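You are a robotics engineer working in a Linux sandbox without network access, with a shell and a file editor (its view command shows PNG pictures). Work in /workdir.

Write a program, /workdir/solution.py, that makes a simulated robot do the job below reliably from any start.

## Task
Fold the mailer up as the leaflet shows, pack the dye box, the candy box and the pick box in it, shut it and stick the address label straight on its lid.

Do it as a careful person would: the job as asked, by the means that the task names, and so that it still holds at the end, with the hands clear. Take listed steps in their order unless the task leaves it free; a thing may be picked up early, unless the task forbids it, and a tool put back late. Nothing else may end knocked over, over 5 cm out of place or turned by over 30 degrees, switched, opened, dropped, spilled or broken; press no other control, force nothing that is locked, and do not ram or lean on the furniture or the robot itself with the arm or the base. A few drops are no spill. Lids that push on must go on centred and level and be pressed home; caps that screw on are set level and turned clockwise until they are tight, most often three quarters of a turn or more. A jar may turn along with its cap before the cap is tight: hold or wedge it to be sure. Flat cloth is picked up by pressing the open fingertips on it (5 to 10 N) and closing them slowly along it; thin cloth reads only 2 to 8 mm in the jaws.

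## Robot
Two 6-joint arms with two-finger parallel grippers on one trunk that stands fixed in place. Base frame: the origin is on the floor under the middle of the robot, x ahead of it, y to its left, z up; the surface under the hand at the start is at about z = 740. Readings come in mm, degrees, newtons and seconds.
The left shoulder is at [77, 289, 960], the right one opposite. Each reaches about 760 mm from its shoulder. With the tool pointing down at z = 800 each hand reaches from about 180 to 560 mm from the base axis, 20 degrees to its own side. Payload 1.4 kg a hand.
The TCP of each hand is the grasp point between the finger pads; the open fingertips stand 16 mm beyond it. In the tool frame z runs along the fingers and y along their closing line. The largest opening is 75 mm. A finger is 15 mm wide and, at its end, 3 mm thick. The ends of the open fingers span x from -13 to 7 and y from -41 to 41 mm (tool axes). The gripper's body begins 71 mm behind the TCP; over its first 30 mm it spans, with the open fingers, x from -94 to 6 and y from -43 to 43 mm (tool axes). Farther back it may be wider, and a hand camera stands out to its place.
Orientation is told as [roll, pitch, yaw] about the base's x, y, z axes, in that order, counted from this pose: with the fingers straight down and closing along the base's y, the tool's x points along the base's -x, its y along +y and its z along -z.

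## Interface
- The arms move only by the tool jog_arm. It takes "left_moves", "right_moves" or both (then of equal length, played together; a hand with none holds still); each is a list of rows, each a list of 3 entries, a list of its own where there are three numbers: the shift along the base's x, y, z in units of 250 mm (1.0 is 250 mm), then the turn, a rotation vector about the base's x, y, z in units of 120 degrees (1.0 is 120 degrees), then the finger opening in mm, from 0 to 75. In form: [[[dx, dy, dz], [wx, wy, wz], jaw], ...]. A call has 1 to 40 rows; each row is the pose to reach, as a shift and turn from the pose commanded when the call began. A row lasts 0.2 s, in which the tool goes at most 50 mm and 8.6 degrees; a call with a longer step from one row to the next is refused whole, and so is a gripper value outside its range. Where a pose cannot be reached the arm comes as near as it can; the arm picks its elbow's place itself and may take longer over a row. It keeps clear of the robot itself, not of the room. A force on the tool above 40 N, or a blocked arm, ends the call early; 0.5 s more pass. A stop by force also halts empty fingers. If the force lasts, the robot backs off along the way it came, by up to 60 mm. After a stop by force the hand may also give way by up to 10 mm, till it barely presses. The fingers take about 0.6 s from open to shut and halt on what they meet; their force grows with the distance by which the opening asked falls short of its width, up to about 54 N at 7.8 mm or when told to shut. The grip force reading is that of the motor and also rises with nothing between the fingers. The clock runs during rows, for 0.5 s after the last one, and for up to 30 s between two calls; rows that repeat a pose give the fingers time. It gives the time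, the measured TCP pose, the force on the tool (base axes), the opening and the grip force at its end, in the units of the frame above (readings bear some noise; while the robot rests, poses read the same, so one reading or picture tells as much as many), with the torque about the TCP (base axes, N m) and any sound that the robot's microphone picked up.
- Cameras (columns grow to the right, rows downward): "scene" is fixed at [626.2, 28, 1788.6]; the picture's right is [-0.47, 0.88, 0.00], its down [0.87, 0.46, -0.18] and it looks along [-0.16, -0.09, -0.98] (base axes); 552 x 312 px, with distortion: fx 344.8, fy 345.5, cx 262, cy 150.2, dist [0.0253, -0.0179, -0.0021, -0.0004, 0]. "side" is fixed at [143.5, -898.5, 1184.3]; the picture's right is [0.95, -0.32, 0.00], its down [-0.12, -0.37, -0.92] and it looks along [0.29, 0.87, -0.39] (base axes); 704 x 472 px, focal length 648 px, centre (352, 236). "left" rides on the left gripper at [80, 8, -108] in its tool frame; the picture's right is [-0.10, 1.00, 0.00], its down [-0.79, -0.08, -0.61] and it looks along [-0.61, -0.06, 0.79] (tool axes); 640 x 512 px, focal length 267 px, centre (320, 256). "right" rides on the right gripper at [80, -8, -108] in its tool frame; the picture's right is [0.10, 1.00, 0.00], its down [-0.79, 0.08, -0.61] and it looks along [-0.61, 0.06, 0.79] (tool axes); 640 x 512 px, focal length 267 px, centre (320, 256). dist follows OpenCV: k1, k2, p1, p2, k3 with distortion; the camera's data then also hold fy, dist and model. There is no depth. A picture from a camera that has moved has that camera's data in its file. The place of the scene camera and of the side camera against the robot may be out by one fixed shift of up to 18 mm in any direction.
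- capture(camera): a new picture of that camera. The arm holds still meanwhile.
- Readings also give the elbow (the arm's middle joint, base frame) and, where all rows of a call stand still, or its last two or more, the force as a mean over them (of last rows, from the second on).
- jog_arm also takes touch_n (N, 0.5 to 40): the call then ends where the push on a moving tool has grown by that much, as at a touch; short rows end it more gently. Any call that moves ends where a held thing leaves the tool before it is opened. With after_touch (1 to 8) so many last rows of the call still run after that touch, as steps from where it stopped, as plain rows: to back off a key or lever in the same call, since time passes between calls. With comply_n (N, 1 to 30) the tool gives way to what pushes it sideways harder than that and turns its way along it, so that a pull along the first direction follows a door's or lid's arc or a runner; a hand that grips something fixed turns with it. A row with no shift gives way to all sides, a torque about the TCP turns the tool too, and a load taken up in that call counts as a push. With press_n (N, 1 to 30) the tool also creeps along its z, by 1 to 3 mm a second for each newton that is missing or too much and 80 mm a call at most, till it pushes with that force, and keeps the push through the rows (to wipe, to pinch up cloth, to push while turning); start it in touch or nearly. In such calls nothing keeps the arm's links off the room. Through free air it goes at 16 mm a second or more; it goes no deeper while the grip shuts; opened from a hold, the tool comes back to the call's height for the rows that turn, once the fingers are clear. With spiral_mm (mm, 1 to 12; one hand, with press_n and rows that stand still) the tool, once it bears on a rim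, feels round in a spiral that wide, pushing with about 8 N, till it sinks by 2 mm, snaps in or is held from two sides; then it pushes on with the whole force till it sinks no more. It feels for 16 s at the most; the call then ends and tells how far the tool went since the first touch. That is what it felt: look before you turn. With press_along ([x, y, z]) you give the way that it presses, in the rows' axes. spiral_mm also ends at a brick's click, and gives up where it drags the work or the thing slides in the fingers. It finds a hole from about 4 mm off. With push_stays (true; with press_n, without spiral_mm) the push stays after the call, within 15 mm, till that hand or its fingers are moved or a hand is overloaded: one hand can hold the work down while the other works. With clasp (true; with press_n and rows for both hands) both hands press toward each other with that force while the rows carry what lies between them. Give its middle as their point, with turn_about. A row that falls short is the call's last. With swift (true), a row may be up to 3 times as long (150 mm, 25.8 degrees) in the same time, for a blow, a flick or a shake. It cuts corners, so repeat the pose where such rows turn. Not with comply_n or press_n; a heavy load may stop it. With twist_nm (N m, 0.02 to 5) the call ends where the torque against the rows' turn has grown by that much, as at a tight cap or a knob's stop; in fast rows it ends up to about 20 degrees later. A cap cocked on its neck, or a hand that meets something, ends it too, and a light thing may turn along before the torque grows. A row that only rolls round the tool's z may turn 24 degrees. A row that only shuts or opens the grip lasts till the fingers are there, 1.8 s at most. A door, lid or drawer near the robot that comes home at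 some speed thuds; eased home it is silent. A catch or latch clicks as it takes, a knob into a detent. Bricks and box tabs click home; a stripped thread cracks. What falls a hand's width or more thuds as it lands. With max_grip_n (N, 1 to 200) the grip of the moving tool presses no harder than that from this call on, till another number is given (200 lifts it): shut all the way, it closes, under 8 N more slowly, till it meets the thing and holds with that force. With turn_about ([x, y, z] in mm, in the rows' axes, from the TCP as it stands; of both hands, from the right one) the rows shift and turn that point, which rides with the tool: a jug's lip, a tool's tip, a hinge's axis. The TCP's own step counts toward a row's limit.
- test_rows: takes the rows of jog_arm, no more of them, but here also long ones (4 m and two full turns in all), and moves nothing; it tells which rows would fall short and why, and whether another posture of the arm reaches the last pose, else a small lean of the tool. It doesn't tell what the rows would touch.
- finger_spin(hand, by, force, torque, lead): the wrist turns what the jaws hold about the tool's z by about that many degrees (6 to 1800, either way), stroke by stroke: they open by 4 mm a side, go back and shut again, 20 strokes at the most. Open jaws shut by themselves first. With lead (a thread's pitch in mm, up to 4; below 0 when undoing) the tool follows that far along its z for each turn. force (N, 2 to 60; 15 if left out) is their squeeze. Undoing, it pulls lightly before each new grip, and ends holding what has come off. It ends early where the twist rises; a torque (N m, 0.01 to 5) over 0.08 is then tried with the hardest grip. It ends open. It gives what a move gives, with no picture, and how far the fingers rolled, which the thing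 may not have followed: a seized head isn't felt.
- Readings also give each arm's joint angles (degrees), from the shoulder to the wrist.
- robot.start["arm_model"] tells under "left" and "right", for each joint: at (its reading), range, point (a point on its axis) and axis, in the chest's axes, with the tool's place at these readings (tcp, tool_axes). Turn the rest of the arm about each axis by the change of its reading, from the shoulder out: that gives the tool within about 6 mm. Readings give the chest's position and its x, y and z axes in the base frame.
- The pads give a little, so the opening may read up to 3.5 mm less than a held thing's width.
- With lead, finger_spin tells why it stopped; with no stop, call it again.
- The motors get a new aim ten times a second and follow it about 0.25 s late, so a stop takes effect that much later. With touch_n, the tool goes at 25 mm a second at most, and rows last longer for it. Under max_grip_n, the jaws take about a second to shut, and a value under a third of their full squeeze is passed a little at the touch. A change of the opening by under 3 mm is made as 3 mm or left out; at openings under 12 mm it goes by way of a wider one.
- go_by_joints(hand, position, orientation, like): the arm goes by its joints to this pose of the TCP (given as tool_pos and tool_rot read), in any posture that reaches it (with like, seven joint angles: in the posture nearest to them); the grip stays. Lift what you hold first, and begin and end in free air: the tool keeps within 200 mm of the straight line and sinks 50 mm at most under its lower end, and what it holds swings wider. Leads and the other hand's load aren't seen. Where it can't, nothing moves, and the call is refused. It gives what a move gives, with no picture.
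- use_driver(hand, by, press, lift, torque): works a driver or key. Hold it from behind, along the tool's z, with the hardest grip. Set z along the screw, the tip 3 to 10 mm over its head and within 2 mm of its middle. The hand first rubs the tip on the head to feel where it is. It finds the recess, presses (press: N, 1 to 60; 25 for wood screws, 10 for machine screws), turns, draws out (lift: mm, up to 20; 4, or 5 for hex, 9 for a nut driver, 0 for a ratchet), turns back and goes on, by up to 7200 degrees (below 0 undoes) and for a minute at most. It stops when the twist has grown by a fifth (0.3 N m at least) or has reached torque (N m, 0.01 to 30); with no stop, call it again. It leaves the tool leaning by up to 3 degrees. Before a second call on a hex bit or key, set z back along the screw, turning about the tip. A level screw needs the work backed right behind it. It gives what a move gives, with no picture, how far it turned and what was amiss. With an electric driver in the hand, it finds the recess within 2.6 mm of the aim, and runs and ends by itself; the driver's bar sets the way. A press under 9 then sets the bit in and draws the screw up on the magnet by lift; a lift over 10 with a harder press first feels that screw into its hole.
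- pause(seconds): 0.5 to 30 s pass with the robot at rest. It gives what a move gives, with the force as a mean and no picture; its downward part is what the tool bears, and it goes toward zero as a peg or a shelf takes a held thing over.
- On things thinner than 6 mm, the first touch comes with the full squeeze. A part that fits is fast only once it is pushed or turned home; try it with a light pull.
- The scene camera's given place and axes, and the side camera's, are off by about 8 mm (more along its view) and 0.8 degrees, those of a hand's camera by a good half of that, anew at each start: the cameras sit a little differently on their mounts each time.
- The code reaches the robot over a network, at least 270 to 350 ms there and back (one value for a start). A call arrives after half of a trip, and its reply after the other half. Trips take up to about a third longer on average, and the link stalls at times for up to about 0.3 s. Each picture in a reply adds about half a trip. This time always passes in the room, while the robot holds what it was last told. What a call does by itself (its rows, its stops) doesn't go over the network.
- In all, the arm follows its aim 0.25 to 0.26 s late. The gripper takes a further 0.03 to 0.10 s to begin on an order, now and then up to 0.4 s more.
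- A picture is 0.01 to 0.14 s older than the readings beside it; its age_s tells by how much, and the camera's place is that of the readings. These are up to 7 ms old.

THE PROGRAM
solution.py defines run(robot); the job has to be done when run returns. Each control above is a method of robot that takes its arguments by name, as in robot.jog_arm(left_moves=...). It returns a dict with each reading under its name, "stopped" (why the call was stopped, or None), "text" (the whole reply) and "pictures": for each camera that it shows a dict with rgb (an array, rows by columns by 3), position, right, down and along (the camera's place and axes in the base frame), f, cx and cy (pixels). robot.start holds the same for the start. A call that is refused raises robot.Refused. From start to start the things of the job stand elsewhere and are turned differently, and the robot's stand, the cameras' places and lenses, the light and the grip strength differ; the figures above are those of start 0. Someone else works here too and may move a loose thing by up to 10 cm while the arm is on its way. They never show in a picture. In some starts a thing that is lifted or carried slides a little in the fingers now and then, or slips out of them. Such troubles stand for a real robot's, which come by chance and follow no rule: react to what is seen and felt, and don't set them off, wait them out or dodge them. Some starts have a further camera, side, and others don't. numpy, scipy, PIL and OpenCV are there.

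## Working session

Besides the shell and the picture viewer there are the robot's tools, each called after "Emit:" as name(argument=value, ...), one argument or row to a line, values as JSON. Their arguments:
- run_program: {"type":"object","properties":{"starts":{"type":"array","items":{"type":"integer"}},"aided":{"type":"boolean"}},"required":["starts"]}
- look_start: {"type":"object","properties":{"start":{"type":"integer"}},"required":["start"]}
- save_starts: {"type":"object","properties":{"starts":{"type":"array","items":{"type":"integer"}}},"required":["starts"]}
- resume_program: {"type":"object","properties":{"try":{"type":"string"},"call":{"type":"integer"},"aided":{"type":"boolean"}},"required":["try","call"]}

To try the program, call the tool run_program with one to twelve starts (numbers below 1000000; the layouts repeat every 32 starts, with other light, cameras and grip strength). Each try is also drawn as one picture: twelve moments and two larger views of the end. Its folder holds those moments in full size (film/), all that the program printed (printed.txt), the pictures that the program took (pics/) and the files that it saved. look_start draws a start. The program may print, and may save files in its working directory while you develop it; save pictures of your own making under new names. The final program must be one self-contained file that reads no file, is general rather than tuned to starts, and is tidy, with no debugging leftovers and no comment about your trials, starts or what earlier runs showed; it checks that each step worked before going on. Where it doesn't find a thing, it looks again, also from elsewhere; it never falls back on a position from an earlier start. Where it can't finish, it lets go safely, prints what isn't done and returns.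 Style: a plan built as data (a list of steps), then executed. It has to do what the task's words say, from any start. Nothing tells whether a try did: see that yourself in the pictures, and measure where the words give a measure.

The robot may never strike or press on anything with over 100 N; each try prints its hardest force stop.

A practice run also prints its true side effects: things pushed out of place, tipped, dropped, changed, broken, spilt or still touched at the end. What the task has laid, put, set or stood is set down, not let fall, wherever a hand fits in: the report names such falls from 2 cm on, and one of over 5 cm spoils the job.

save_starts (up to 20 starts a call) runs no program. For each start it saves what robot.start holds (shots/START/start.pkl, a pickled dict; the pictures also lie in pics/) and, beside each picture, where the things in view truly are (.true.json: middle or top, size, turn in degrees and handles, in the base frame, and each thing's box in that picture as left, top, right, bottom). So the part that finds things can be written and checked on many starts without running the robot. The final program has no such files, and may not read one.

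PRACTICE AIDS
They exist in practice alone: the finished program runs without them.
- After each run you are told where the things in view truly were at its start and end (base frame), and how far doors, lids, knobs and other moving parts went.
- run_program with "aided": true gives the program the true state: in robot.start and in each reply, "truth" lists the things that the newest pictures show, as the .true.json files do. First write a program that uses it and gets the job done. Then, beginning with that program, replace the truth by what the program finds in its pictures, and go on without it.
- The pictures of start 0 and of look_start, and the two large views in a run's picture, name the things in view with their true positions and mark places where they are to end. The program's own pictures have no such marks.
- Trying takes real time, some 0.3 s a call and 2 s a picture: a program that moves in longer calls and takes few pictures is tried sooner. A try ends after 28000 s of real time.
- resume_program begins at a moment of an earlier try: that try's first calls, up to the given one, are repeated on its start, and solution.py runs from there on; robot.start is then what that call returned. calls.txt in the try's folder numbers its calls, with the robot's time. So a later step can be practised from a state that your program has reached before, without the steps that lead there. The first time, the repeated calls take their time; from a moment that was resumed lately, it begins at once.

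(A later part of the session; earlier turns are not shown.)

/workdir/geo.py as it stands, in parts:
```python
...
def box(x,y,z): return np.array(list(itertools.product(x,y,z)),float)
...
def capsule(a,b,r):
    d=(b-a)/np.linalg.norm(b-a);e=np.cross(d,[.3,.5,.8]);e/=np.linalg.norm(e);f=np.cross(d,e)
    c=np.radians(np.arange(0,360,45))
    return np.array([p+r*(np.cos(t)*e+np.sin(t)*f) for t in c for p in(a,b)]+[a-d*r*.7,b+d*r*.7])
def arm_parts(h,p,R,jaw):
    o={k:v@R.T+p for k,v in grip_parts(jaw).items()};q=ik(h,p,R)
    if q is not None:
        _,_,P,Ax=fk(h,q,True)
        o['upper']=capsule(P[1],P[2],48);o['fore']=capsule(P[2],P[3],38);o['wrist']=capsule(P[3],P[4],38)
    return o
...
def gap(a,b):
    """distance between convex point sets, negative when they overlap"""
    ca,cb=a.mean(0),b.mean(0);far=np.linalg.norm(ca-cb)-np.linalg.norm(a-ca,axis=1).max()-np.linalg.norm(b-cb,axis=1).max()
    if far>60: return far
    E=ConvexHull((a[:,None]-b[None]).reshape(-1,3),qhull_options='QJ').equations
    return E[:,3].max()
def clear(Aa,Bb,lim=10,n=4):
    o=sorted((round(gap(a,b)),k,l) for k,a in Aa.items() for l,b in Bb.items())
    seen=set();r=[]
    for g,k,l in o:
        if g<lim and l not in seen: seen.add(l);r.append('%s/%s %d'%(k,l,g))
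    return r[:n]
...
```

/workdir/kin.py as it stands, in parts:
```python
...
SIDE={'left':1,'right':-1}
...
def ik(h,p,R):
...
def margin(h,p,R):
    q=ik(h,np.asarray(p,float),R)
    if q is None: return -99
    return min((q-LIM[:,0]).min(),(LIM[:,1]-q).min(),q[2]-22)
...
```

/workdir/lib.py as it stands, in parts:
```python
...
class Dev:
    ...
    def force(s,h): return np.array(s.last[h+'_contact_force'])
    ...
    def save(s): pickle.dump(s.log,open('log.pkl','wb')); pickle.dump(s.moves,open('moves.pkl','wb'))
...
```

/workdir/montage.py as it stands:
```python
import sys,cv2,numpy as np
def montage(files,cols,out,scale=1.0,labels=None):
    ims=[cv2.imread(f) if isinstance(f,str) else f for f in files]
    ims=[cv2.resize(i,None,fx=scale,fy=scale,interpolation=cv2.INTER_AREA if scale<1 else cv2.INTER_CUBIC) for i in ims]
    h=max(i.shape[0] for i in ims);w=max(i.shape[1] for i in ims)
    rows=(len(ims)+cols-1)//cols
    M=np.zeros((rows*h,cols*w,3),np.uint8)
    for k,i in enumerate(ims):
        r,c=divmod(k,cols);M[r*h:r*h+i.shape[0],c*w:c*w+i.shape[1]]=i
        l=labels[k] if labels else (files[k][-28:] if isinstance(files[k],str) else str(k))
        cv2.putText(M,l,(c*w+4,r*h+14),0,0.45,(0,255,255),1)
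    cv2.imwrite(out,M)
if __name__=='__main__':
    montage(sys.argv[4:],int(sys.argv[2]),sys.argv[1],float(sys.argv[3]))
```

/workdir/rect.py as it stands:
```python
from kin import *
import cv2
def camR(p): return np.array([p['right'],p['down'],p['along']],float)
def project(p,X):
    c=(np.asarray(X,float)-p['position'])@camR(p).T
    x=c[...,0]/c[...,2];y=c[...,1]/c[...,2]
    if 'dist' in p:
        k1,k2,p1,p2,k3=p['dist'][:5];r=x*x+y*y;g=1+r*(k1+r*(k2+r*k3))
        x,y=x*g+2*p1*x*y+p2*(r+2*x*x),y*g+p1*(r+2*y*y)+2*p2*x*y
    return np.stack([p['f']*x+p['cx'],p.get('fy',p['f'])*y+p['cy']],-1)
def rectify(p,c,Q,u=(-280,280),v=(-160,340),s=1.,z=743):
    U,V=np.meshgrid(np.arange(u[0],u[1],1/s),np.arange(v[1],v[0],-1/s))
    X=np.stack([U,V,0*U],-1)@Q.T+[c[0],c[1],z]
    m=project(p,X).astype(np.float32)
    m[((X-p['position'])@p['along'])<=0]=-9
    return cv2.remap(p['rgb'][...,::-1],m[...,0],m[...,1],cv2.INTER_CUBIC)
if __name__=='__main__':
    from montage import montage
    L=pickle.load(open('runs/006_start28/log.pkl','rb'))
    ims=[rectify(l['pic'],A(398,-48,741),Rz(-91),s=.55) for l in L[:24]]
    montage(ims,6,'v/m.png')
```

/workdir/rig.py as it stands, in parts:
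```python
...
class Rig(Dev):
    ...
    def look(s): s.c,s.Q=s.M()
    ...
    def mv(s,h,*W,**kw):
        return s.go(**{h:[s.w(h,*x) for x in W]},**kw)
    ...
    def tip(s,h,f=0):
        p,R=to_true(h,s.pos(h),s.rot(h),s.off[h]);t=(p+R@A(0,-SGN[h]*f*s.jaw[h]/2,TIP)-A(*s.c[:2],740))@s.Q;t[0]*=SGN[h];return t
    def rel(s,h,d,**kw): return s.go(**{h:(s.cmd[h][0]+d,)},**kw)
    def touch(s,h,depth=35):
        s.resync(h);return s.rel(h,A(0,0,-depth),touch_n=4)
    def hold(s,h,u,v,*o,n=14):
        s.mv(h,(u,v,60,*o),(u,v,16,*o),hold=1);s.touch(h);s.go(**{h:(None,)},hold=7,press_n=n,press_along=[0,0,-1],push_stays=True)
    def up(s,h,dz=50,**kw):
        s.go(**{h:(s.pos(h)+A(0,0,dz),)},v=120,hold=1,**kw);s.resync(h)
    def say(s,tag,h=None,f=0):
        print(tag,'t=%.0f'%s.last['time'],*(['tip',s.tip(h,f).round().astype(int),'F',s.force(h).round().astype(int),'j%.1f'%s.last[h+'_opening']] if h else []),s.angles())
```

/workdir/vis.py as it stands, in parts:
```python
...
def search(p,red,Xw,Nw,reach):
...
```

```bash
cd /workdir; python3 - <<'E'
import pickle,collections
O=pickle.load(open('runs/023_start28/probe.pkl','rb'))
for t,n in collections.Counter(t[:260] for _,t in O).most_common(8): print(n,t)
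print([t[:300] for _,t in O if 'meet' in t][:3])
E
```

```text
81 every row is in reach
3 left hand would fall short: row 40 (row 40: the arm would meet the other arm; short by 4.0 mm and 0.0 degrees; another posture of the arm reaches the last pose)
2 left hand would fall short: row 1, 2, 3, 4, 5, 6, 7, 8, 9, 10, 11, 12, 13, 14, 15, 16, 17, 18, 19, 20, 21, 22, 23, 24, 25, 26, 27, 28, 29, 30, 31, 32, 33, 34, 35, 36, 37, 38, 39, 40 (row 1: the arm would meet the robot's body; short by 38.0 mm and 11.0 degrees
1 left hand would fall short: row 33 (row 33: the arm would meet the other arm; short by 4.0 mm and 0.0 degrees; another posture of the arm reaches the last pose)
right hand would fall short: row 1, 2, 3, 4, 5, 6, 7, 8, 9, 10, 11, 12, 13, 14, 15, 16, 17, 18, 19,
1 right hand would fall short: row 1, 2, 3, 4, 5, 6, 7, 8, 9, 10, 11, 12, 13, 14, 15, 16, 17, 18, 19, 20, 21, 22, 23, 24, 25, 26, 27, 28, 29, 30, 31, 32, 33, 34, 35, 36, 37, 38, 39, 40 (row 1: the arm would meet the robot's body; short by 19.0 mm and 12.0 degree
1 left hand would fall short: row 1, 2, 3, 4, 5, 6, 7, 8, 9, 10, 11, 12, 13, 14, 15, 16, 17, 18, 19, 20, 21, 22, 23, 24, 25, 26, 27, 28, 29, 30, 31, 32, 33, 34, 35, 36, 37, 38, 39, 40 (row 1: the arm would meet the robot's body; short by 35.0 mm and 9.0 degrees;
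1 left hand would fall short: row 1, 2, 3, 4, 5, 6, 7, 8, 9, 10, 11, 12, 13, 14, 15, 16, 17, 18, 19, 20, 21, 22, 23, 24, 25, 26, 27, 28, 29, 30, 31, 32, 33, 34, 35, 36, 37, 38, 39, 40 (row 1: the arm would meet the robot's body; short by 46.0 mm and 17.0 degrees
1 left hand would fall short: row 30, 38, 39, 40 (row 30: the arm would meet the other arm; short by 4.0 mm and 0.0 degrees; no clear posture reaches the last pose from here; it does with the tool turned by [0.0, -15.0, 0.0] degrees about the base axes)
['left hand would fall short: row 33 (row 33: the arm would meet the other arm; short by 4.0 mm and 0.0 degrees; another posture of the arm reaches the last pose)\nright hand would fall short: row 1, 2, 3, 4, 5, 6, 7, 8, 9, 10, 11, 12, 13, 14, 15, 16, 17, 18, 19, 20, 21, 22, 23, 24, 25, 26, 27, 28, 29,', "right hand would fall short: row 1, 2, 3, 4, 5, 6, 7, 8, 9, 10, 11, 12, 13, 14, 15, 16, 17, 18, 19, 20, 21, 22, 23, 24, 25, 26, 27, 28, 29, 30, 31, 32, 33, 34, 35, 36, 37, 38, 39, 40 (row 1: the arm would meet the robot's body; short by 19.0 mm and 12.0 degrees; no clear posture reaches the last pos", "left hand would fall short: row 1, 2, 3, 4, 5, 6, 7, 8, 9, 10, 11, 12, 13, 14, 15, 16, 17, 18, 19, 20, 21, 22, 23, 24, 25, 26, 27, 28, 29, 30, 31, 32, 33, 34, 35, 36, 37, 38, 39, 40 (row 1: the arm would meet the robot's body; short by 35.0 mm and 9.0 degrees; no clear posture reaches the last pose "]
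```

```bash
cd /workdir; cat > probe_an.py <<'E'
from geo import *; from rig import *
O=pickle.load(open('runs/023_start28/probe.pkl','rb'));st=pickle.load(open('shots/28/start.pkl','rb'))
still={h:arm_parts(h,A(*st[h+'_tool_pos']),rpy(st[h+'_tool_rot']),75) for h in HANDS}
n=0;m=0
for W,t in O:
    for l in t.split('\n'):
        g=re.match(r'(\w+) hand would fall short: row ([\d, ]+) \(row (\d+): ([^;]*);',l)
        if not g: continue
        h=g[1];k=int(g[3])-1;p,R,j=W[h][k];me=arm_parts(h,p,R,j);oh='left' if h=='right' else 'right'
        if 'other' in g[4] and k>0 and n<22: n+=1;print(h[0],k,'other',clear(me,still[oh],80,2))
        elif 'body' in g[4] and m<26:
            m+=1;rows=list(map(int,g[2].split(',')));own={k:v for k,v in me.items() if k in('upper','fore')}
            print(h[0],rows[0],rows[-1],'body tcp',p.round(),'cam',me['cam'].mean(0).round(),'wrist',me['wrist'].mean(0).round(),ik(h,p,R).round(),clear({k:me[k] for k in('cam','body')},own,40,1))
E
python3 probe_an.py
```

```text
l 32 other ['fore/upper 67', 'motor/f2+1 73']
r 1 33 body tcp [ 236. -190.  774.] cam [ 184. -282.  886.] wrist [ 160. -154.  961.] [ 56.   7. 160.  -2. 110. -37.] []
r 1 40 body tcp [ 239. -196.  840.] cam [ 170. -327.  882.] wrist [ 102. -242.  985.] [ 54. -46. 182.  -5. 109. -45.] []
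l 1 40 body tcp [171. 197. 844.] cam [106. 190. 983.] wrist [ 201.  295. 1018.] [  2. -17. 159.  37.  65.  47.] []
l 1 40 body tcp [225. 202. 806.] cam [132. 324. 803.] wrist [169. 309. 967.] [ -5. -11. 176. -13.  40. -36.] []
l 29 other ['fore/wrist 61', 'fore/f1+1 62']
l 32 other ['cam/f2+1 66', 'stick/f3+1 73']
l 1 40 body tcp [195. 190. 807.] cam [ 84. 255. 891.] wrist [ 148.  167. 1007.] [ 57. -11. 159.  17. 111.   9.] ['cam/upper 20']
r 1 40 body tcp [ 179. -190.  808.] cam [  68. -125.  892.] wrist [ 129. -229. 1007.] [ 46. -33. 170.  24. 108.  88.] []
l 35 other ['stick/f3+1 60', 'wrist/f2+1 65']
r 1 40 body tcp [ 272. -197.  763.] cam [ 168. -300.  810.] wrist [ 210. -246.  955.] [ 20.   7. 166. -26.  76. -21.] []
l 1 40 body tcp [292. 202. 778.] cam [162. 277. 813.] wrist [255. 330. 921.] [ -9.  24. 157. -25.  38.   3.] []
l 1 1 body tcp [212. 197. 859.] cam [120. 249. 971.] wrist [ 253.  268. 1047.] [ 10.  -8. 145.  39.  65.  11.] ['cam/upper -12']
r 1 31 body tcp [ 154. -190.  840.] cam [  67. -282.  927.] wrist [  36. -141.  994.] [ 99.  -3. 157.  35. 134.  12.] ['cam/upper -14']
l 1 40 body tcp [199. 197. 797.] cam [ 65. 238. 860.] wrist [152. 274. 983.] [ 16. -26. 177.  -2.  74.  20.] []
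l 1 40 body tcp [310. 196. 768.] cam [161. 228. 782.] wrist [200. 272. 925.] [ 11.  24. 173. -67.  76.  18.] []
r 1 40 body tcp [ 190. -197.  803.] cam [ 125. -308.  887.] wrist [ 215. -241. 1004.] [ 21.  -8. 157.  21.  67. -22.] ['cam/upper 33']
r 1 40 body tcp [ 256. -201.  792.] cam [ 113. -257.  782.] wrist [ 158. -322.  907.] [-13.  47. 181. -97.  36.  13.] []
l 39 other ['f2-1/f2+1 62', 'f2-1/f3+1 74']
r 1 40 body tcp [ 223. -190.  778.] cam [  90. -125.  819.] wrist [ 114. -236.  949.] [ 50.  -6. 183. -31. 123.  85.] []
l 1 40 body tcp [238. 202. 820.] cam [109. 277. 854.] wrist [204. 330. 964.] [-12.   0. 167.  -8.  37.  -1.] []
l 21 other []
l 39 other ['fore/f2+1 61', 'f3-1/body 65']
l 1 40 body tcp [290. 202. 781.] cam [161. 277. 816.] wrist [254. 330. 924.] [ -9.  23. 158. -24.  38.   3.] []
r 1 40 body tcp [ 257. -190.  820.] cam [ 124. -125.  861.] wrist [ 143. -235.  989.] [ 38. -26. 175.  -8. 116.  74.] []
l 39 other []
l 24 other []
l 34 other ['body/f2+1 76']
r 22 other ['body/f0-1 57', 'body/f1-1 61']
l 25 other ['fore/f2+1 60', 'fore/f3+1 66']
r 1 40 body tcp [ 185. -202.  801.] cam [  93. -296.  880.] wrist [ 236. -331.  944.] [-10.  16. 156.  20.  41. -15.] ['cam/upper 23']
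r 1 40 body tcp [ 208. -190.  769.] cam [  55. -190.  791.] wrist [ 113. -204.  951.] [ 61.  -1. 177. -22. 128.  52.] []
r 1 40 body tcp [ 211. -196.  810.] cam [  61. -228.  824.] wrist [ 102. -279.  967.] [ 26. -67. 188.   8.  88.  27.] []
r 30 other ['body/f3-1 50', 'body/f2-1 52']
r 1 40 body tcp [ 195. -202.  816.] cam [ 166. -353.  817.] wrist [ 104. -298.  972.] [  3. -66. 185.  25.  44. -71.] []
l 1 40 body tcp [278. 201. 827.] cam [135. 257. 818.] wrist [179. 323. 942.] [-11.  13. 178. -62.  38.  15.] []
l 1 40 body tcp [216. 202. 844.] cam [ 86. 277. 879.] wrist [183. 330. 989.] [-14. -15. 168.   9.  36.  -4.] ['cam/upper 30']
r 1 40 body tcp [ 192. -201.  838.] cam [  49. -257.  829.] wrist [ 102. -319.  960.] [-25. -55. 187.  12.  28.  -3.] []
r 27 other ['cam/f0-1 36', 'cam/f1-1 40']
l 1 40 body tcp [234. 190. 774.] cam [ 82. 190. 796.] wrist [135. 205. 954.] [ 51.   0. 175. -27. 124.  42.] []
r 35 other ['body/f0-1 -3', 'body/f1-1 19']
l 33 other ['f3+1/f3+1 62', 'fore/upper 63']
l 39 other ['motor/f0+1 61', 'wrist/f1+1 63']
l 24 other ['fore/fore 77']
```

```bash
cd /workdir; python3 - <<'E'
from vis import *
d=pickle.load(open('shots/0/start.pkl','rb'));p=d['pictures']['side']
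for z in(740,800,860,890,920,960): print(z,project(p,A(60,-300,z)))
def ray(p,px,z):
    r=p['along']+(px[0]-p['cx'])/p['f']*np.array(p['right'])+(px[1]-p['cy'])/p['f']*np.array(p['down']);return p['position']+r*(z-p['position'][2])/r[2]
for z in(860,890):print(ray(p,(205,397),z),ray(p,(150,150),z))
from montage import montage
montage([cv2.imread('shots/%d/pics/000_side.png'%s) for s in (7,19,29,2,31,15) if os.path.exists('shots/%d/pics/000_side.png'%s)][:4],2,'v/m.png',.8)
print([s for s in range(32) if os.path.exists('shots/%d/pics/000_side.png'%s)])
E
```

```text
740 [ 91.8 427. ]
800 [ 82.4 378.6]
860 [ 72.2 326.6]
890 [ 66.9 299.1]
920 [ 61.3 270.6]
960 [ 53.6 230.7]
[ 168.1 -451.8  860. ] [160.2 334.7 860. ]
[ 165.8 -493.1  890. ] [158.6 220.6 890. ]
[0, 1, 2, 3, 4, 5, 6, 7, 8, 9, 10, 11, 12, 13, 14, 15, 16, 17, 18, 19, 20, 21, 22, 23, 24, 25, 26, 27, 28, 29, 30, 31]
```

View /workdir/v/m.png

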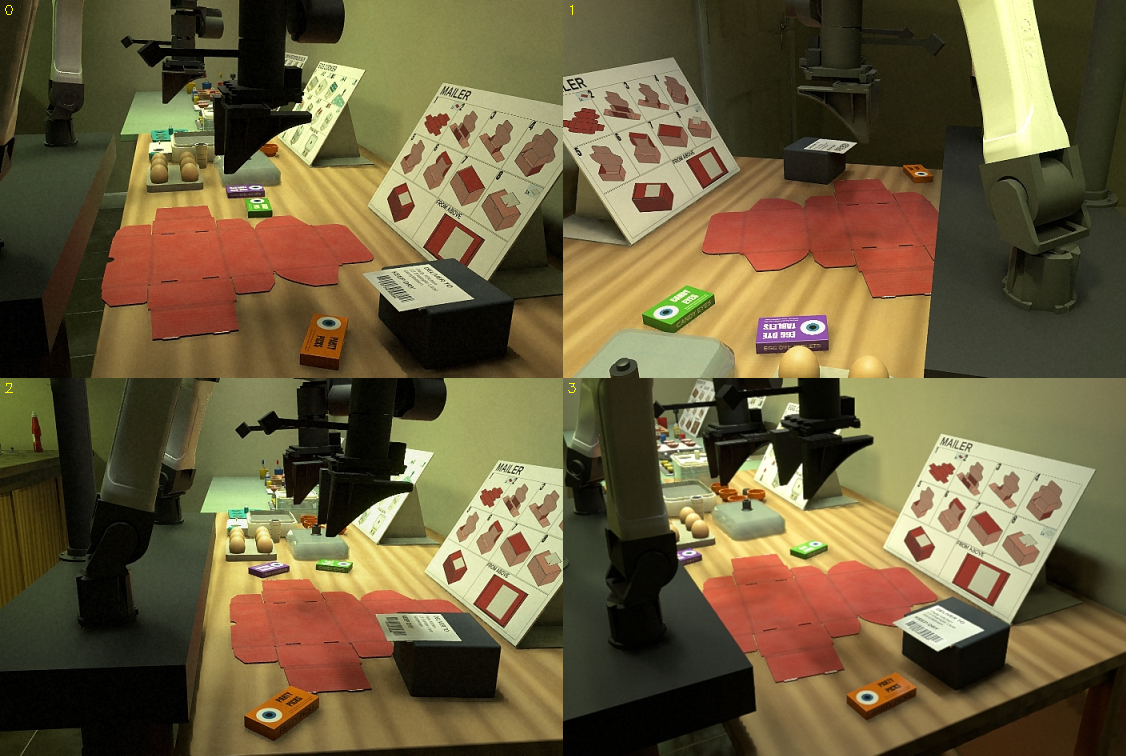

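```bash
cd /workdir; cat >> geo.py <<'E'
def robot_parts():
    o={'slab':box((-200,166),(-450,450),(795,855))}
    for s in(1,-1): o['col%+d'%s]=capsule(A(60,300*s,860),A(70,300*s,960),50)
    return o
E
cat > probe_an.py <<'E'
from geo import *; from rig import *
O=pickle.load(open('runs/023_start28/probe.pkl','rb'));B=robot_parts();ok=[];bad=[]
for W,t in O:
    for h in HANDS:
        g=re.search(h+r' hand would fall short: row ([\d, ]+) \(row (\d+): ([^;]*);',t)
        rows=set(map(int,g[1].split(','))) if g else set()
        for k in(1,20,40):
            p,R,j=W[h][k-1];q=ik(h,p,R)
            if q is None or margin(h,p,R)<1 or p[0]>300: continue
            me=arm_parts(h,p,R,j);G={n:v for n,v in me.items() if n not in('upper','fore')}
            gs=min((gap(v,B['slab']),n) for n,v in G.items());gc=min((gap(v,b),n) for n,v in G.items() for b in(B['col%+d'%SIDE[h]],me['upper']))
            (bad if k in rows and 'body' in g[3] else ok if k not in rows else []).append((round(gs[0]),gs[1],round(gc[0]),gc[1]))
print('ok by slab',sorted(ok)[:14]);print('ok by col',sorted(ok,key=lambda x:x[2])[:8]);print('bad',sorted(bad,key=lambda x:-min(x[0],x[2]))[:20])
E
python3 probe_an.py
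cat > ops.py <<'E'
from rig import *
rad=np.radians
def other(h): return 'left' if h=='right' else 'right'
def drag(d,h,goal,yaw=-90):
    for k in range(3):
        d.look();e=A(*goal,0)-A(*d.c[:2],0)
        if np.linalg.norm(e)<8: break
        d.hold(h,20,30,0,0,0,70,n=6);d.rel(h,e,v=40,hold=2,press_n=6,press_along=[0,0,-1]);d.say('drag',h);d.up(h,30)
    d.look()
def lift(d,h,at,L,top,o,N=4.5):
    """at(r,z) gives the tip place r out from the hinge; the edge is carried up by friction"""
    d.mv(h,(*at(L+9,70),*o),(*at(L+9,14),*o),hold=2);d.touch(h);z0=d.tip(h)[2];d.say(' touch',h)
    d.mv(h,(*at(L+2-2*N-4,z0-1),*o),v=25,hold=3);d.say(' edge',h)
    d.mv(h,*[(*at(L*np.cos(t)+2-2*N*np.cos(t),z0+L*np.sin(t)-N/2*np.sin(t)+1),*o) for t in rad(np.linspace(3,top,8))],v=20,hold=1);d.say(' top',h)
    t=rad(top);d.mv(h,(*at(L*np.cos(t)+25,L*np.sin(t)+25),*o),v=80,hold=1);d.say(' free')
def front(d):
    h='right'
    lift(d,h,lambda r,z:(80,-59-r,z),69.5,60,(90,0,-10))
    o=(90,0,0,50,-1)
    d.mv(h,(80,-135,80,*o),(80,-132,12,*o),hold=1)
    d.mv(h,*[(80,v,z,*o) for v,z in((-122,12),(-112,25),(-103,34),(-80,42),(-60,48),(-40,46),(-19,32))],v=50,hold=4);d.say('front over',h,-1)
    d.mv(h,(80,-45,55,*o),(80,-85,60,*o),(80,-90,110,*o),v=80,hold=1);d.say('front rest')
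def front_ear(d,h):
    W=[(100+r*np.cos(rad(a)),-63+r*np.sin(rad(a)),z,y) for a,r,z,y in((-50,55,42,-30),(-10,38,42,-30),(30,36,42,-20),(60,36,42,-10),(90,36,42,0),(120,36,42,15),(140,36,42,30))]
    d.mv(h,(*W[0][:2],110,W[0][3]),W[0]);d.mv(h,*W[1:],v=50,hold=3);d.say('ear over',h)
    d.mv(h,W[4],W[3],(*W[3][:2],110,0),v=80,hold=1);d.say('ear rest')
def side_lift(d,h):
    d.mv(h,(256,0,110));lift(d,h,lambda r,z:(173.3+r,0,z),74,55,(0,0,0))
    d.mv(h,(230,0,130))
E
cat > solution.py <<'E'
import sys; sys.path.insert(0,'/workdir')
from ops import *
def run(robot):
    d=Rig(robot);d.look()
    d.mv('left',(230,0,200))
    drag(d,'right',(365,-30))
    d.mv('right',(100,-100,120,90))
    d.hold('left',160,30,0,0,0,70,n=16);d.say('hold','left');d.cap('side');d.look()
    front(d);d.cap('side');d.look()
    front_ear(d,'right');d.cap('side');d.look()
    side_lift(d,'right');d.cap('side')
    d.save()
E
```

```text
ok by slab [(-20, 'f0+1', 91, 'body'), (-19, 'f3-1', 69, 'stick'), (-6, 'cam', 35, 'cam'), (-6, 'cam', 69, 'stick'), (-6, 'cam', 78, 'wrist'), (-5, 'cam', 44, 'wrist'), (-5, 'cam', 47, 'wrist'), (-5, 'cam', 77, 'wrist'), (-4, 'cam', 32, 'wrist'), (-4, 'cam', 88, 'stick'), (-3, 'body', 82, 'motor'), (0, 'cam', 45, 'cam'), (0, 'cam', 49, 'cam'), (0, 'cam', 68, 'cam')]
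ok by col [(14, 'body', 17, 'cam'), (24, 'body', 18, 'wrist'), (38, 'body', 19, 'cam'), (14, 'cam', 21, 'cam'), (23, 'cam', 23, 'cam'), (18, 'cam', 23, 'cam'), (21, 'cam', 29, 'wrist'), (10, 'cam', 30, 'cam')]
bad [(3, 'body', 62, 'motor'), (3, 'body', 70, 'cam'), (3, 'body', 64, 'wrist'), (-2, 'cam', 27, 'cam'), (-2, 'cam', 62, 'wrist'), (-3, 'body', 48, 'cam'), (-3, 'body', 77, 'stick'), (-3, 'body', 43, 'cam'), (-3, 'body', 74, 'stick'), (-3, 'body', 76, 'motor'), (-5, 'f1+1', 36, 'body'), (-5, 'f1+1', 61, 'stick'), (-5, 'f1+1', 69, 'stick'), (-6, 'cam', 59, 'wrist'), (33, 'body', -7, 'cam'), (39, 'body', -12, 'cam'), (-14, 'f3+1', 45, 'wrist'), (-14, 'f3+1', 62, 'cam'), (-14, 'cam', 61, 'cam'), (-14, 'cam', 67, 'stick')]
```

Emit:
run_program(
  starts=[28],
  aided=true,
)

```text
start 28: the program ran to its end; ended at 94 s after 42 calls; force stops 0; side effects: pk box left side is still touched; pk box left inner is still touched; picture: runs/024_start28/film.png
truly, at the start (base frame, mm): mailer middle [398.0, -48.0, 741.0], turned -91.0 degrees; dye box middle [297.0, 176.0, 748.0], turned -103.0 degrees; mailer inside top [402.0, -48.0, 743.0], turned -91.0 degrees; candy box middle [419.0, 259.0, 748.0], turned -114.0 degrees; pick box middle [312.0, -389.0, 748.0], turned 175.0 degrees; address label middle [557.0, -285.0, 815.0], turned -121.0 degrees; mailer left front ear middle [308.0, 79.0, 741.0], turned to -0.0 degrees (shut 90.0, open 0.0); mailer right front ear middle [303.0, -173.0, 741.0], turned to -0.0 degrees (shut 90.0, open 0.0); mailer right outer wall middle [396.0, -187.0, 741.0], turned to -0.0 degrees (shut 90.0, open 0.0); mailer right wall top middle [395.0, -225.0, 741.0], turned to 0.0 degrees (shut 90.0,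 open 0.0); mailer left wall top middle [401.0, 128.0, 741.0], turned to 0.0 degrees (shut 90.0, open 0.0); mailer left outer wall middle [400.0, 90.0, 741.0], turned to -0.0 degrees (shut 90.0, open 0.0); mailer right inner wall middle [395.0, -263.0, 741.0], turned to 0.0 degrees (shut 90.0, open 0.0); mailer left inner wall middle [402.0, 166.0, 741.0], turned to 0.0 degrees (shut 90.0, open 0.0); mailer right back ear middle [489.0, -176.0, 741.0], turned to 0.0 degrees (shut 90.0, open 0.0); mailer front wall middle [304.0, -47.0, 741.0], turned to 0.0 degrees (shut 90.0, open 0.0)
truly, at the end (base frame, mm): mailer middle [381.0, -32.0, 742.0], turned -91.0 degrees; dye box middle [297.0, 176.0, 748.0], turned -102.0 degrees; mailer inside top [385.0, -32.0, 743.0], turned -91.0 degrees; candy box middle [417.0, 266.0, 748.0], turned -116.0 degrees; pick box middle [312.0, -389.0, 748.0], turned 175.0 degrees; address label middle [557.0, -285.0, 815.0], turned -121.0 degrees; mailer left wall top middle [383.0, 145.0, 741.0], turned to -0.2 degrees (shut 90.0, open 0.0); mailer left outer wall middle [383.0, 107.0, 741.0], turned to 0.0 degrees (shut 90.0, open 0.0); mailer left inner wall middle [384.0, 183.0, 741.0], turned to 0.2 degrees (shut 90.0, open 0.0); mailer left back ear middle [475.0, 93.0, 742.0], turned to 0.4 degrees (shut 90.0, open 0.0); mailer left front ear middle [290.0, 96.0, 742.0], turned to 0.2 degrees (shut 90.0, open 0.0); mailer right inner wall middle [377.0, -246.0, 745.0], turned to -1.1 degrees (shut 90.0, open 0.0); mailer right wall top middle [378.0, -209.0, 742.0], turned to 5.8 degrees (shut 90.0, open 0.0); mailer left lid wing middle [569.0, 83.0, 742.0], turned to 0.3 degrees (shut 90.0, open 0.0); mailer right outer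 wall middle [379.0, -170.0, 742.0], turned to -0.1 degrees (shut 90.0, open 0.0); mailer back wall middle [475.0, -33.0, 742.0], turned to 0.0 degrees (shut 90.0, open 0.0)
truly, parts that move: mailer left front ear turns from 90 (shut) to 0 (open) degrees: -0 at the start, -0 to 0.3 on the way, 0.2 at the end; mailer right front ear turns from 90 (shut) to 0 (open) degrees: -0 at the start, -0 to -0 on the way, -0 at the end; mailer right outer wall turns from 90 (shut) to 0 (open) degrees: -0 at the start, -0.1 to 0.1 on the way, -0.1 at the end; mailer right wall top turns from 90 (shut) to 0 (open) degrees: 0 at the start, 0 to 5.8 on the way, 5.8 at the end; mailer left wall top turns from 90 (shut) to 0 (open) degrees: 0 at the start, -0.2 to 0.1 on the way, -0.2 at the end; mailer left outer wall turns from 90 (shut) to 0 (open) degrees: -0 at the start, -0 to -0 on the way, 0 at the end; mailer right inner wall turns from 90 (shut) to 0 (open) degrees: 0 at the start, -1.1 to 0 on the way, -1.1 at the end; mailer left inner wall turns from 90 (shut) to 0 (open) degrees: 0 at the start, 0 to 0.2 on the way, 0.2 at the end
drag t=11 tip [2 8 2] F [6 0 8] j69.9 M[383 -35 741] y-91.0 t0 
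drag t=20 tip [14 24  1] F [ 7 -1  9] j69.9 M[379 -32 741] y-92.0 t0 
drag t=29 tip [17 26  1] F [ 6 -1 10] j69.9 M[379 -31 741] y-92.0 t0 
hold t=41 tip [162  31  -2] F [-1  1 18] j70.2 M[379 -31 742] y-92.0 t0 
 touch t=45 tip [  80 -136    1] F [2 2 3] j0.0 M[379 -31 742] y-92.0 t0 
 edge t=47 tip [  82 -128    1] F [-5 -1  1] j0.0 M[381 -32 742] y-91.0 t0 
 top t=53 tip [ 77 -94  59] F [-2 -1  0] j0.0 M[381 -32 742] y-91.0 t0 
 free t=55 M[381 -32 742] y-91.0 t0 
front over t=62 tip [ 77 -20  31] F [-2 -2  1] j50.2 M[381 -32 742] y-91.0 t0 
front rest t=65 M[381 -32 742] y-91.0 t0 
ear over t=74 tip [ 70 -40  41] F [-1 -2  1] j0.0 M[381 -32 742] y-91.0 t0 
ear rest t=77 M[381 -32 742] y-91.0 t0 
 touch t=83 tip [255  -1  -3] F [3 1 0] j0.0 M[381 -32 742] y-91.0 t0 
 edge t=85 tip [250  -2  -3] F [-4 -5  2] j0.0 M[381 -32 742] y-91.0 t0 
 top t=91 tip [216  -2  54] F [ 0  0 -1] j0.0 M[381 -32 742] y-91.0 t0 RIW=-1 RWT=6
 free t=92 M[381 -32 742] y-91.0 t0 RIW=-1 RWT=6
```

```bash
cd /workdir; sed -n 14,24p runs/024_start28/calls.txt | cut -c1-150; cat > solution.py <<'E'
import sys; sys.path.insert(0,'/workdir')
from ops import *
def run(robot):
    d=Rig(robot);d.cap('side');d.look();h='right';L=69.5;N=4.5
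    at=lambda r,z:(60,-59-r,z)
    for o in((90,0,-10,0,0),(90,0,0,0,0),(90,0,8,50,-1),(90,0,15,0,0)):
        d.look();f=o[4]
        d.mv(h,(*at(L+9,70),*o),(*at(L+9,14),*o),hold=2);d.touch(h);z0=d.tip(h,f)[2]
        d.mv(h,(*at(L+2-2*N-4,z0-1),*o),v=25,hold=3);out=['%s'%d.tip(h,f)[1:].round()]
        for t in rad([2,4,7,11,16,24,32,42,52]):
            d.mv(h,(*at(L*np.cos(t)+2-2*N*np.cos(t)-4,z0+L*np.sin(t)-N/2*np.sin(t)+1),*o),v=20)
            a=d.T['mailer front wall']['now'];w=d.tip(h,f);out.append('v%.0f z%.0f F%.0f a%.0f'%(w[1],w[2],d.force(h)[0],a))
            if w[2]>12 and a<2: break
        print(o,' | '.join(out),d.T['mailer']['centre'],d.T['mailer']['yaw'])
        d.mv(h,(60,-140,70,*o),v=80);d.say('rest')
        if d.T['mailer front wall']['now']>5: break
E
```

```text
14 27.8 s jog_arm
15 29.4 s jog_arm
16 30.8 s jog_arm
17 34.1 s jog_arm
18 36.3 s jog_arm
19 38.2 s jog_arm
20 40.6 s jog_arm
21 41.0 s capture
22 43.2 s jog_arm
23 45.2 s jog_arm
24 47.4 s jog_arm
```

Emit:
resume_program(
  try="024_start28",
  call=21,
  aided=true,
)

```text
start 28: the program ran to its end; ended at 102 s after 41 calls; force stops 0; side effects: pk box left side is still touched; pk box left inner is still touched; picture: runs/025_start28/film.png
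truly, at the start (base frame, mm): mailer middle [398.0, -48.0, 741.0], turned -91.0 degrees; dye box middle [297.0, 176.0, 748.0], turned -103.0 degrees; mailer inside top [402.0, -48.0, 743.0], turned -91.0 degrees; candy box middle [419.0, 259.0, 748.0], turned -114.0 degrees; pick box middle [312.0, -389.0, 748.0], turned 175.0 degrees; address label middle [557.0, -285.0, 815.0], turned -121.0 degrees; mailer left front ear middle [308.0, 79.0, 741.0], turned to -0.0 degrees (shut 90.0, open 0.0); mailer right front ear middle [303.0, -173.0, 741.0], turned to -0.0 degrees (shut 90.0, open 0.0); mailer right outer wall middle [396.0, -187.0, 741.0], turned to -0.0 degrees (shut 90.0, open 0.0); mailer right wall top middle [395.0, -225.0, 741.0], turned to 0.0 degrees (shut 90.0, open 0.0); mailer left wall top middle [401.0, 128.0, 741.0], turned to 0.0 degrees (shut 90.0, open 0.0); mailer left outer wall middle [400.0, 90.0, 741.0], turned to -0.0 degrees (shut 90.0, open 0.0); mailer right inner wall middle [395.0, -263.0, 741.0], turned to 0.0 degrees (shut 90.0, open 0.0); mailer left inner wall middle [402.0, 166.0, 741.0], turned to 0.0 degrees (shut 90.0, open 0.0); mailer right back ear middle [489.0, -176.0, 741.0], turned to 0.0 degrees (shut 90.0, open 0.0); mailer front wall middle [304.0, -47.0, 741.0], turned to 0.0 degrees (shut 90.0, open 0.0)
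truly, at the end (base frame, mm): mailer middle [395.0, -36.0, 742.0], turned -87.0 degrees; dye box middle [294.0, 175.0, 748.0], turned -100.0 degrees; mailer inside top [399.0, -36.0, 743.0], turned -87.0 degrees; candy box middle [417.0, 266.0, 748.0], turned -116.0 degrees; pick box middle [312.0, -389.0, 748.0], turned 175.0 degrees; address label middle [557.0, -285.0, 815.0], turned -121.0 degrees; mailer left wall top middle [384.0, 141.0, 741.0], turned to -0.4 degrees (shut 90.0, open 0.0); mailer left outer wall middle [386.0, 102.0, 742.0], turned to -0.0 degrees (shut 90.0, open 0.0); mailer left inner wall middle [382.0, 178.0, 741.0], turned to 0.5 degrees (shut 90.0, open 0.0); mailer left back ear middle [480.0, 96.0, 742.0], turned to 0.9 degrees (shut 90.0, open 0.0); mailer front wall middle [301.0, -41.0, 742.0], turned to 0.7 degrees (shut 90.0, open 0.0); mailer right front ear middle [310.0, -168.0, 742.0], turned to -0.0 degrees (shut 90.0, open 0.0); mailer left front ear middle [295.0, 85.0, 742.0], turned to 1.0 degrees (shut 90.0, open 0.0); mailer left lid wing middle [574.0, 93.0, 742.0], turned to 1.1 degrees (shut 90.0, open 0.0); mailer back wall middle [489.0, -30.0, 741.0], turned to 0.0 degrees (shut 90.0, open 0.0); mailer right outer wall middle [403.0, -174.0, 742.0], turned to 0.1 degrees (shut 90.0, open 0.0)
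truly, parts that move: mailer left front ear turns from 90 (shut) to 0 (open) degrees: -0 at the start, -0 to 7.9 on the way, 1 at the end; mailer right front ear turns from 90 (shut) to 0 (open) degrees: -0 at the start, -0.2 to -0 on the way, -0 at the end; mailer right outer wall turns from 90 (shut) to 0 (open) degrees: -0 at the start, -0 to 0.4 on the way, 0.1 at the end; mailer right wall top turns from 90 (shut) to 0 (open) degrees: 0 at the start, -0.4 to 0 on the way, 0 at the end; mailer left wall top turns from 90 (shut) to 0 (open) degrees: 0 at the start, -0.5 to 0.1 on the way, -0.4 at the end; mailer left outer wall turns from 90 (shut) to 0 (open) degrees: -0 at the start, -0 to 9 on the way, -0 at the end; mailer right inner wall turns from 90 (shut) to 0 (open) degrees: 0 at the start, 0 to 0 on the way, 0 at the end; mailer left inner wall turns from 90 (shut) to 0 (open) degrees: 0 at the start, 0 to 0.5 on the way, 0.5 at the end
(90, 0, -10, 0, 0) [-128.    2.] | v-128 z3 F-4 a1 | v-127 z5 F-3 a2 | v-127 z8 F-3 a2 | v-126 z14 F-0 a1 [382.0, -32.0, 743.0] -91.0
rest t=54 M[382 -32 742] y-91.0 t0 FW=1 LBE=1 LFE=1 LLWw=1
(90, 0, 0, 0, 0) [-127.    1.] | v-127 z3 F-3 a1 | v-127 z5 F-2 a1 | v-127 z9 F-2 a2 | v-126 z14 F-2 a4 | v-125 z19 F-3 a4 | v-123 z29 F-4 a6 | v-120 z36 F-4 a6 | v-106 z46 F0 a0 [390.0, -35.0, 742.0] -88.0
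rest t=72 M[390 -35 742] y-88.0 t0 LBE=1 LLWw=1
(90, 0, 8, 50, -1) [-128.    1.] | v-126 z2 F-2 a0 | v-126 z4 F-1 a1 | v-126 z8 F-1 a2 | v-126 z12 F-3 a2 | v-125 z18 F-2 a3 | v-121 z28 F0 a1 [393.0, -35.0, 742.0] -87.0
rest t=87 M[393 -35 742] y-87.0 t0 LBE=1 LFE=1 LLWw=1
(90, 0, 15, 0, 0) [-130.    2.] | v-129 z3 F-2 a0 | v-129 z4 F-2 a0 | v-129 z8 F-2 a1 | v-129 z12 F-3 a2 | v-127 z18 F-4 a3 | v-115 z30 F-0 a1 [395.0, -36.0, 742.0] -87.0
rest t=101 M[395 -36 742] y-87.0 t0 FW=1 LBE=1 LFE=1 LLWw=1
```

```bash
cd /workdir; python3 - <<'E'
s=open('ops.py').read()
a=s.index('def lift');b=s.index('def front(')
s=s[:a]+'''def lift(d,h,at,L,top,o,N=5.5):
    """at(r,z) gives the tip place r out from the hinge; the edge is carried up by friction"""
    d.mv(h,(*at(L+9,70),*o),(*at(L+9,14),*o),hold=2);d.touch(h);z0=d.tip(h)[2];d.say(' touch',h)
    d.mv(h,(*at(L+2-2*N-2,z0-1),*o),v=25);d.mv(h,(*at(L+2-2*N-2,z0+5),*o),v=3);d.say(' edge',h)
    d.mv(h,*[(*at(L*np.cos(t)+2-2*N*np.cos(t)-2,z0+L*np.sin(t)-N/2*np.sin(t)+2),*o) for t in rad(np.linspace(5,top,8))],v=20,hold=1);d.say(' top',h)
    t=rad(top);d.mv(h,(*at(L*np.cos(t)+25,L*np.sin(t)+25),*o),v=80,hold=1);d.say(' free')
def hold_base(d,h,v=38): d.hold(h,122,v,0,-1.5,0,70,n=16);d.say('hold',h)
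'''+s[b:]
s=s.replace("(80,-59-r,z),69.5,60,(90,0,-10))","(88,-59-r,z),69.5,60,(90,15,0))").replace("o=(90,0,0,50,-1)","o=(90,15,0,50,-1)").replace("(80,","(88,")
s=s.replace("d.rel(h,e,v=40","d.rel(h,e*(1+12/np.linalg.norm(e)),v=40")
open('ops.py','w').write(s)
E
cat > solution.py <<'E'
import sys; sys.path.insert(0,'/workdir')
from ops import *
def run(robot):
    d=Rig(robot);d.look()
    d.mv('left',(230,0,200))
    drag(d,'right',(365,-30))
    d.mv('right',(150,-100,120,90))
    hold_base(d,'left');d.cap('side');d.look()
    front(d);d.cap('side');d.look()
    front_ear(d,'right');d.cap('side');d.look()
    side_lift(d,'right');d.cap('side')
    d.save()
E
```

```text
(no output)
```

Emit:
run_program(
  starts=[28],
  aided=true,
)

```text
start 28: the program ran to its end; ended at 100 s after 44 calls; force stops 0; side effects: pk box is still touched; pk box left side is still touched; picture: runs/026_start28/film.png
truly, at the start (base frame, mm): mailer middle [398.0, -48.0, 741.0], turned -91.0 degrees; dye box middle [297.0, 176.0, 748.0], turned -103.0 degrees; mailer inside top [402.0, -48.0, 743.0], turned -91.0 degrees; candy box middle [419.0, 259.0, 748.0], turned -114.0 degrees; pick box middle [312.0, -389.0, 748.0], turned 175.0 degrees; address label middle [557.0, -285.0, 815.0], turned -121.0 degrees; mailer left front ear middle [308.0, 79.0, 741.0], turned to -0.0 degrees (shut 90.0, open 0.0); mailer right front ear middle [303.0, -173.0, 741.0], turned to -0.0 degrees (shut 90.0, open 0.0); mailer right outer wall middle [396.0, -187.0, 741.0], turned to -0.0 degrees (shut 90.0, open 0.0); mailer right wall top middle [395.0, -225.0, 741.0], turned to 0.0 degrees (shut 90.0, open 0.0); mailer left wall top middle [401.0, 128.0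, 741.0], turned to 0.0 degrees (shut 90.0, open 0.0); mailer left outer wall middle [400.0, 90.0, 741.0], turned to -0.0 degrees (shut 90.0, open 0.0); mailer right inner wall middle [395.0, -263.0, 741.0], turned to 0.0 degrees (shut 90.0, open 0.0); mailer left inner wall middle [402.0, 166.0, 741.0], turned to 0.0 degrees (shut 90.0, open 0.0); mailer right back ear middle [489.0, -176.0, 741.0], turned to 0.0 degrees (shut 90.0, open 0.0); mailer front wall middle [304.0, -47.0, 741.0], turned to 0.0 degrees (shut 90.0, open 0.0)
truly, at the end (base frame, mm): mailer middle [375.0, -32.0, 741.0], turned -91.0 degrees; dye box middle [293.0, 175.0, 748.0], turned -99.0 degrees; mailer inside top [379.0, -32.0, 743.0], turned -91.0 degrees; candy box middle [417.0, 266.0, 748.0], turned -116.0 degrees; pick box middle [312.0, -389.0, 748.0], turned 175.0 degrees; address label middle [557.0, -285.0, 815.0], turned -121.0 degrees; mailer left outer wall middle [377.0, 107.0, 741.0], turned to 0.0 degrees (shut 90.0, open 0.0); mailer left back ear middle [469.0, 93.0, 742.0], turned to 0.0 degrees (shut 90.0, open 0.0); mailer left wall top middle [378.0, 145.0, 741.0], turned to 0.1 degrees (shut 90.0, open 0.0); mailer left inner wall middle [378.0, 183.0, 742.0], turned to 0.1 degrees (shut 90.0, open 0.0); mailer left front ear middle [284.0, 96.0, 742.0], turned to 0.0 degrees (shut 90.0, open 0.0); mailer back wall middle [469.0, -33.0, 741.0], turned to 0.0 degrees (shut 90.0, open 0.0); mailer right inner wall middle [371.0, -246.0, 746.0], turned to -0.3 degrees (shut 90.0, open 0.0); mailer left lid wing middle [563.0, 83.0, 741.0], turned to 0.0 degrees (shut 90.0, open 0.0); mailer right wall top middle [372.0, -208.0, 742.0], turned to 5.9 degrees (shut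 90.0, open 0.0); mailer right outer wall middle [372.0, -170.0, 742.0], turned to -0.0 degrees (shut 90.0, open 0.0)
truly, parts that move: mailer left front ear turns from 90 (shut) to 0 (open) degrees: -0 at the start, -0 to -0 on the way, 0 at the end; mailer right front ear turns from 90 (shut) to 0 (open) degrees: -0 at the start, -0 to -0 on the way, 0 at the end; mailer right outer wall turns from 90 (shut) to 0 (open) degrees: -0 at the start, -0 to 0.2 on the way, -0 at the end; mailer right wall top turns from 90 (shut) to 0 (open) degrees: 0 at the start, 0 to 5.9 on the way, 5.9 at the end; mailer left wall top turns from 90 (shut) to 0 (open) degrees: 0 at the start, 0 to 0.1 on the way, 0.1 at the end; mailer left outer wall turns from 90 (shut) to 0 (open) degrees: -0 at the start, -0 to 0.1 on the way, 0 at the end; mailer right inner wall turns from 90 (shut) to 0 (open) degrees: 0 at the start, -0.4 to 0.6 on the way, -0.3 at the end; mailer left inner wall turns from 90 (shut) to 0 (open) degrees: 0 at the start, 0 to 0.1 on the way, 0.1 at the end
drag t=11 tip [-4 -3  2] F [ 7 -1  9] j69.9 M[375 -30 741] y-92.0 t0 
drag t=20 tip [19 26  1] F [ 6  1 10] j69.9 M[374 -30 741] y-92.0 t0 
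drag t=30 tip [18 24  1] F [ 7  0 11] j69.9 M[373 -30 741] y-92.0 t0 
hold t=42 tip [122  37  -2] F [ 1  3 16] j70.2 M[373 -30 741] y-92.0 t0 
 touch t=46 tip [  89 -138  -19] F [0 0 2] j0.0 M[373 -30 741] y-92.0 t0 
 edge t=51 tip [  92 -133  -18] F [-2  0 -5] j0.0 M[374 -31 741] y-91.0 t0 
 top t=57 tip [ 87 -89  39] F [-1  0 -2] j0.0 M[375 -32 741] y-91.0 t0 FW=1
 free t=58 M[375 -32 741] y-91.0 t0 FW=1
front over t=65 tip [ 87 -17  32] F [-3 -1  0] j50.2 M[375 -32 741] y-91.0 t0 
front rest t=68 M[375 -32 741] y-91.0 t0 FW=1
ear over t=77 tip [ 70 -40  41] F [-2 -2  1] j0.0 M[375 -32 741] y-91.0 t0 FW=1
ear rest t=81 M[375 -32 741] y-91.0 t0 
 touch t=87 tip [256  -1  -3] F [3 1 4] j0.0 M[375 -32 741] y-91.0 t0 
 edge t=91 tip [249   0   0] F [ 2 -5 -3] j0.0 M[375 -32 741] y-91.0 t0 RWT=1
 top t=96 tip [213  -1  55] F [ 0 -1 -3] j0.0 M[375 -32 741] y-91.0 t0 RWT=6
 free t=98 M[375 -32 741] y-91.0 t0 RWT=6
```

```bash
cd /workdir; grep -n capture runs/026_start28/calls.txt; cat > solution.py <<'E'
import sys; sys.path.insert(0,'/workdir')
from ops import *
def run(robot):
    d=Rig(robot);d.cap('side');d.look();h='right';L=53.5
    at=lambda r,z:(100+r,-80,z)
    for o,N in(((0,0,0,0,0),5.5),((0,0,0,0,0),2.5),((0,8,0,50,1),5.5),((0,8,0,50,1),2.5),((0,20,0,0,0),3.5)):
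        d.look();f=o[4];t0=2*(f==0)
        d.mv(h,(*at(L+9,70),*o),(*at(L+8,14),*o),hold=2);d.touch(h);z0=d.tip(h,f)[2]
        d.mv(h,(*at(L+t0-2*N-2,z0-1),*o),v=25);d.mv(h,(*at(L+t0-2*N-2,z0+4),*o),v=3);out=['%.1f %s'%(z0,d.tip(h,f)[::2].round(1))];best=0
        for t in rad([8,14,20,26,32,40,50,60]):
            d.mv(h,(*at(L*np.cos(t)+t0-2*N*np.cos(t)-2,z0+L*np.sin(t)-N/2*np.sin(t)+2),*o),v=20)
            a=d.T['mailer right front ear']['now'];w=d.tip(h,f);b=rad(a);e=A(w[0]-t0-100,w[2]-z0-1.4)
            out.append('a%.0f r%.1f e%.1f F%.0f'%(a,e@A(np.cos(b),np.sin(b))-L,e@A(-np.sin(b),np.cos(b))+1.4,d.force(h)[1]))
            if a<best-3 or (t>.3 and a<3): break
            best=a
        print(o,N,' | '.join(out))
        d.mv(h,(165,-80,75,*o),v=80);a=d.T['mailer right front ear']['now'];print('rest',a)
        if a>1:
            d.mv(h,(140,-80,75),(140,-80,40));d.mv(h,(145,-80,0),v=40,hold=3);d.mv(h,(145,-80,50));print('flat',d.T['mailer right front ear']['now'])
            if d.T['mailer right front ear']['now']>3: break
E
```

```text
21:21 41.9 s capture
31:31 68.6 s capture
35:35 81.0 s capture
44:44 99.7 s capture
```

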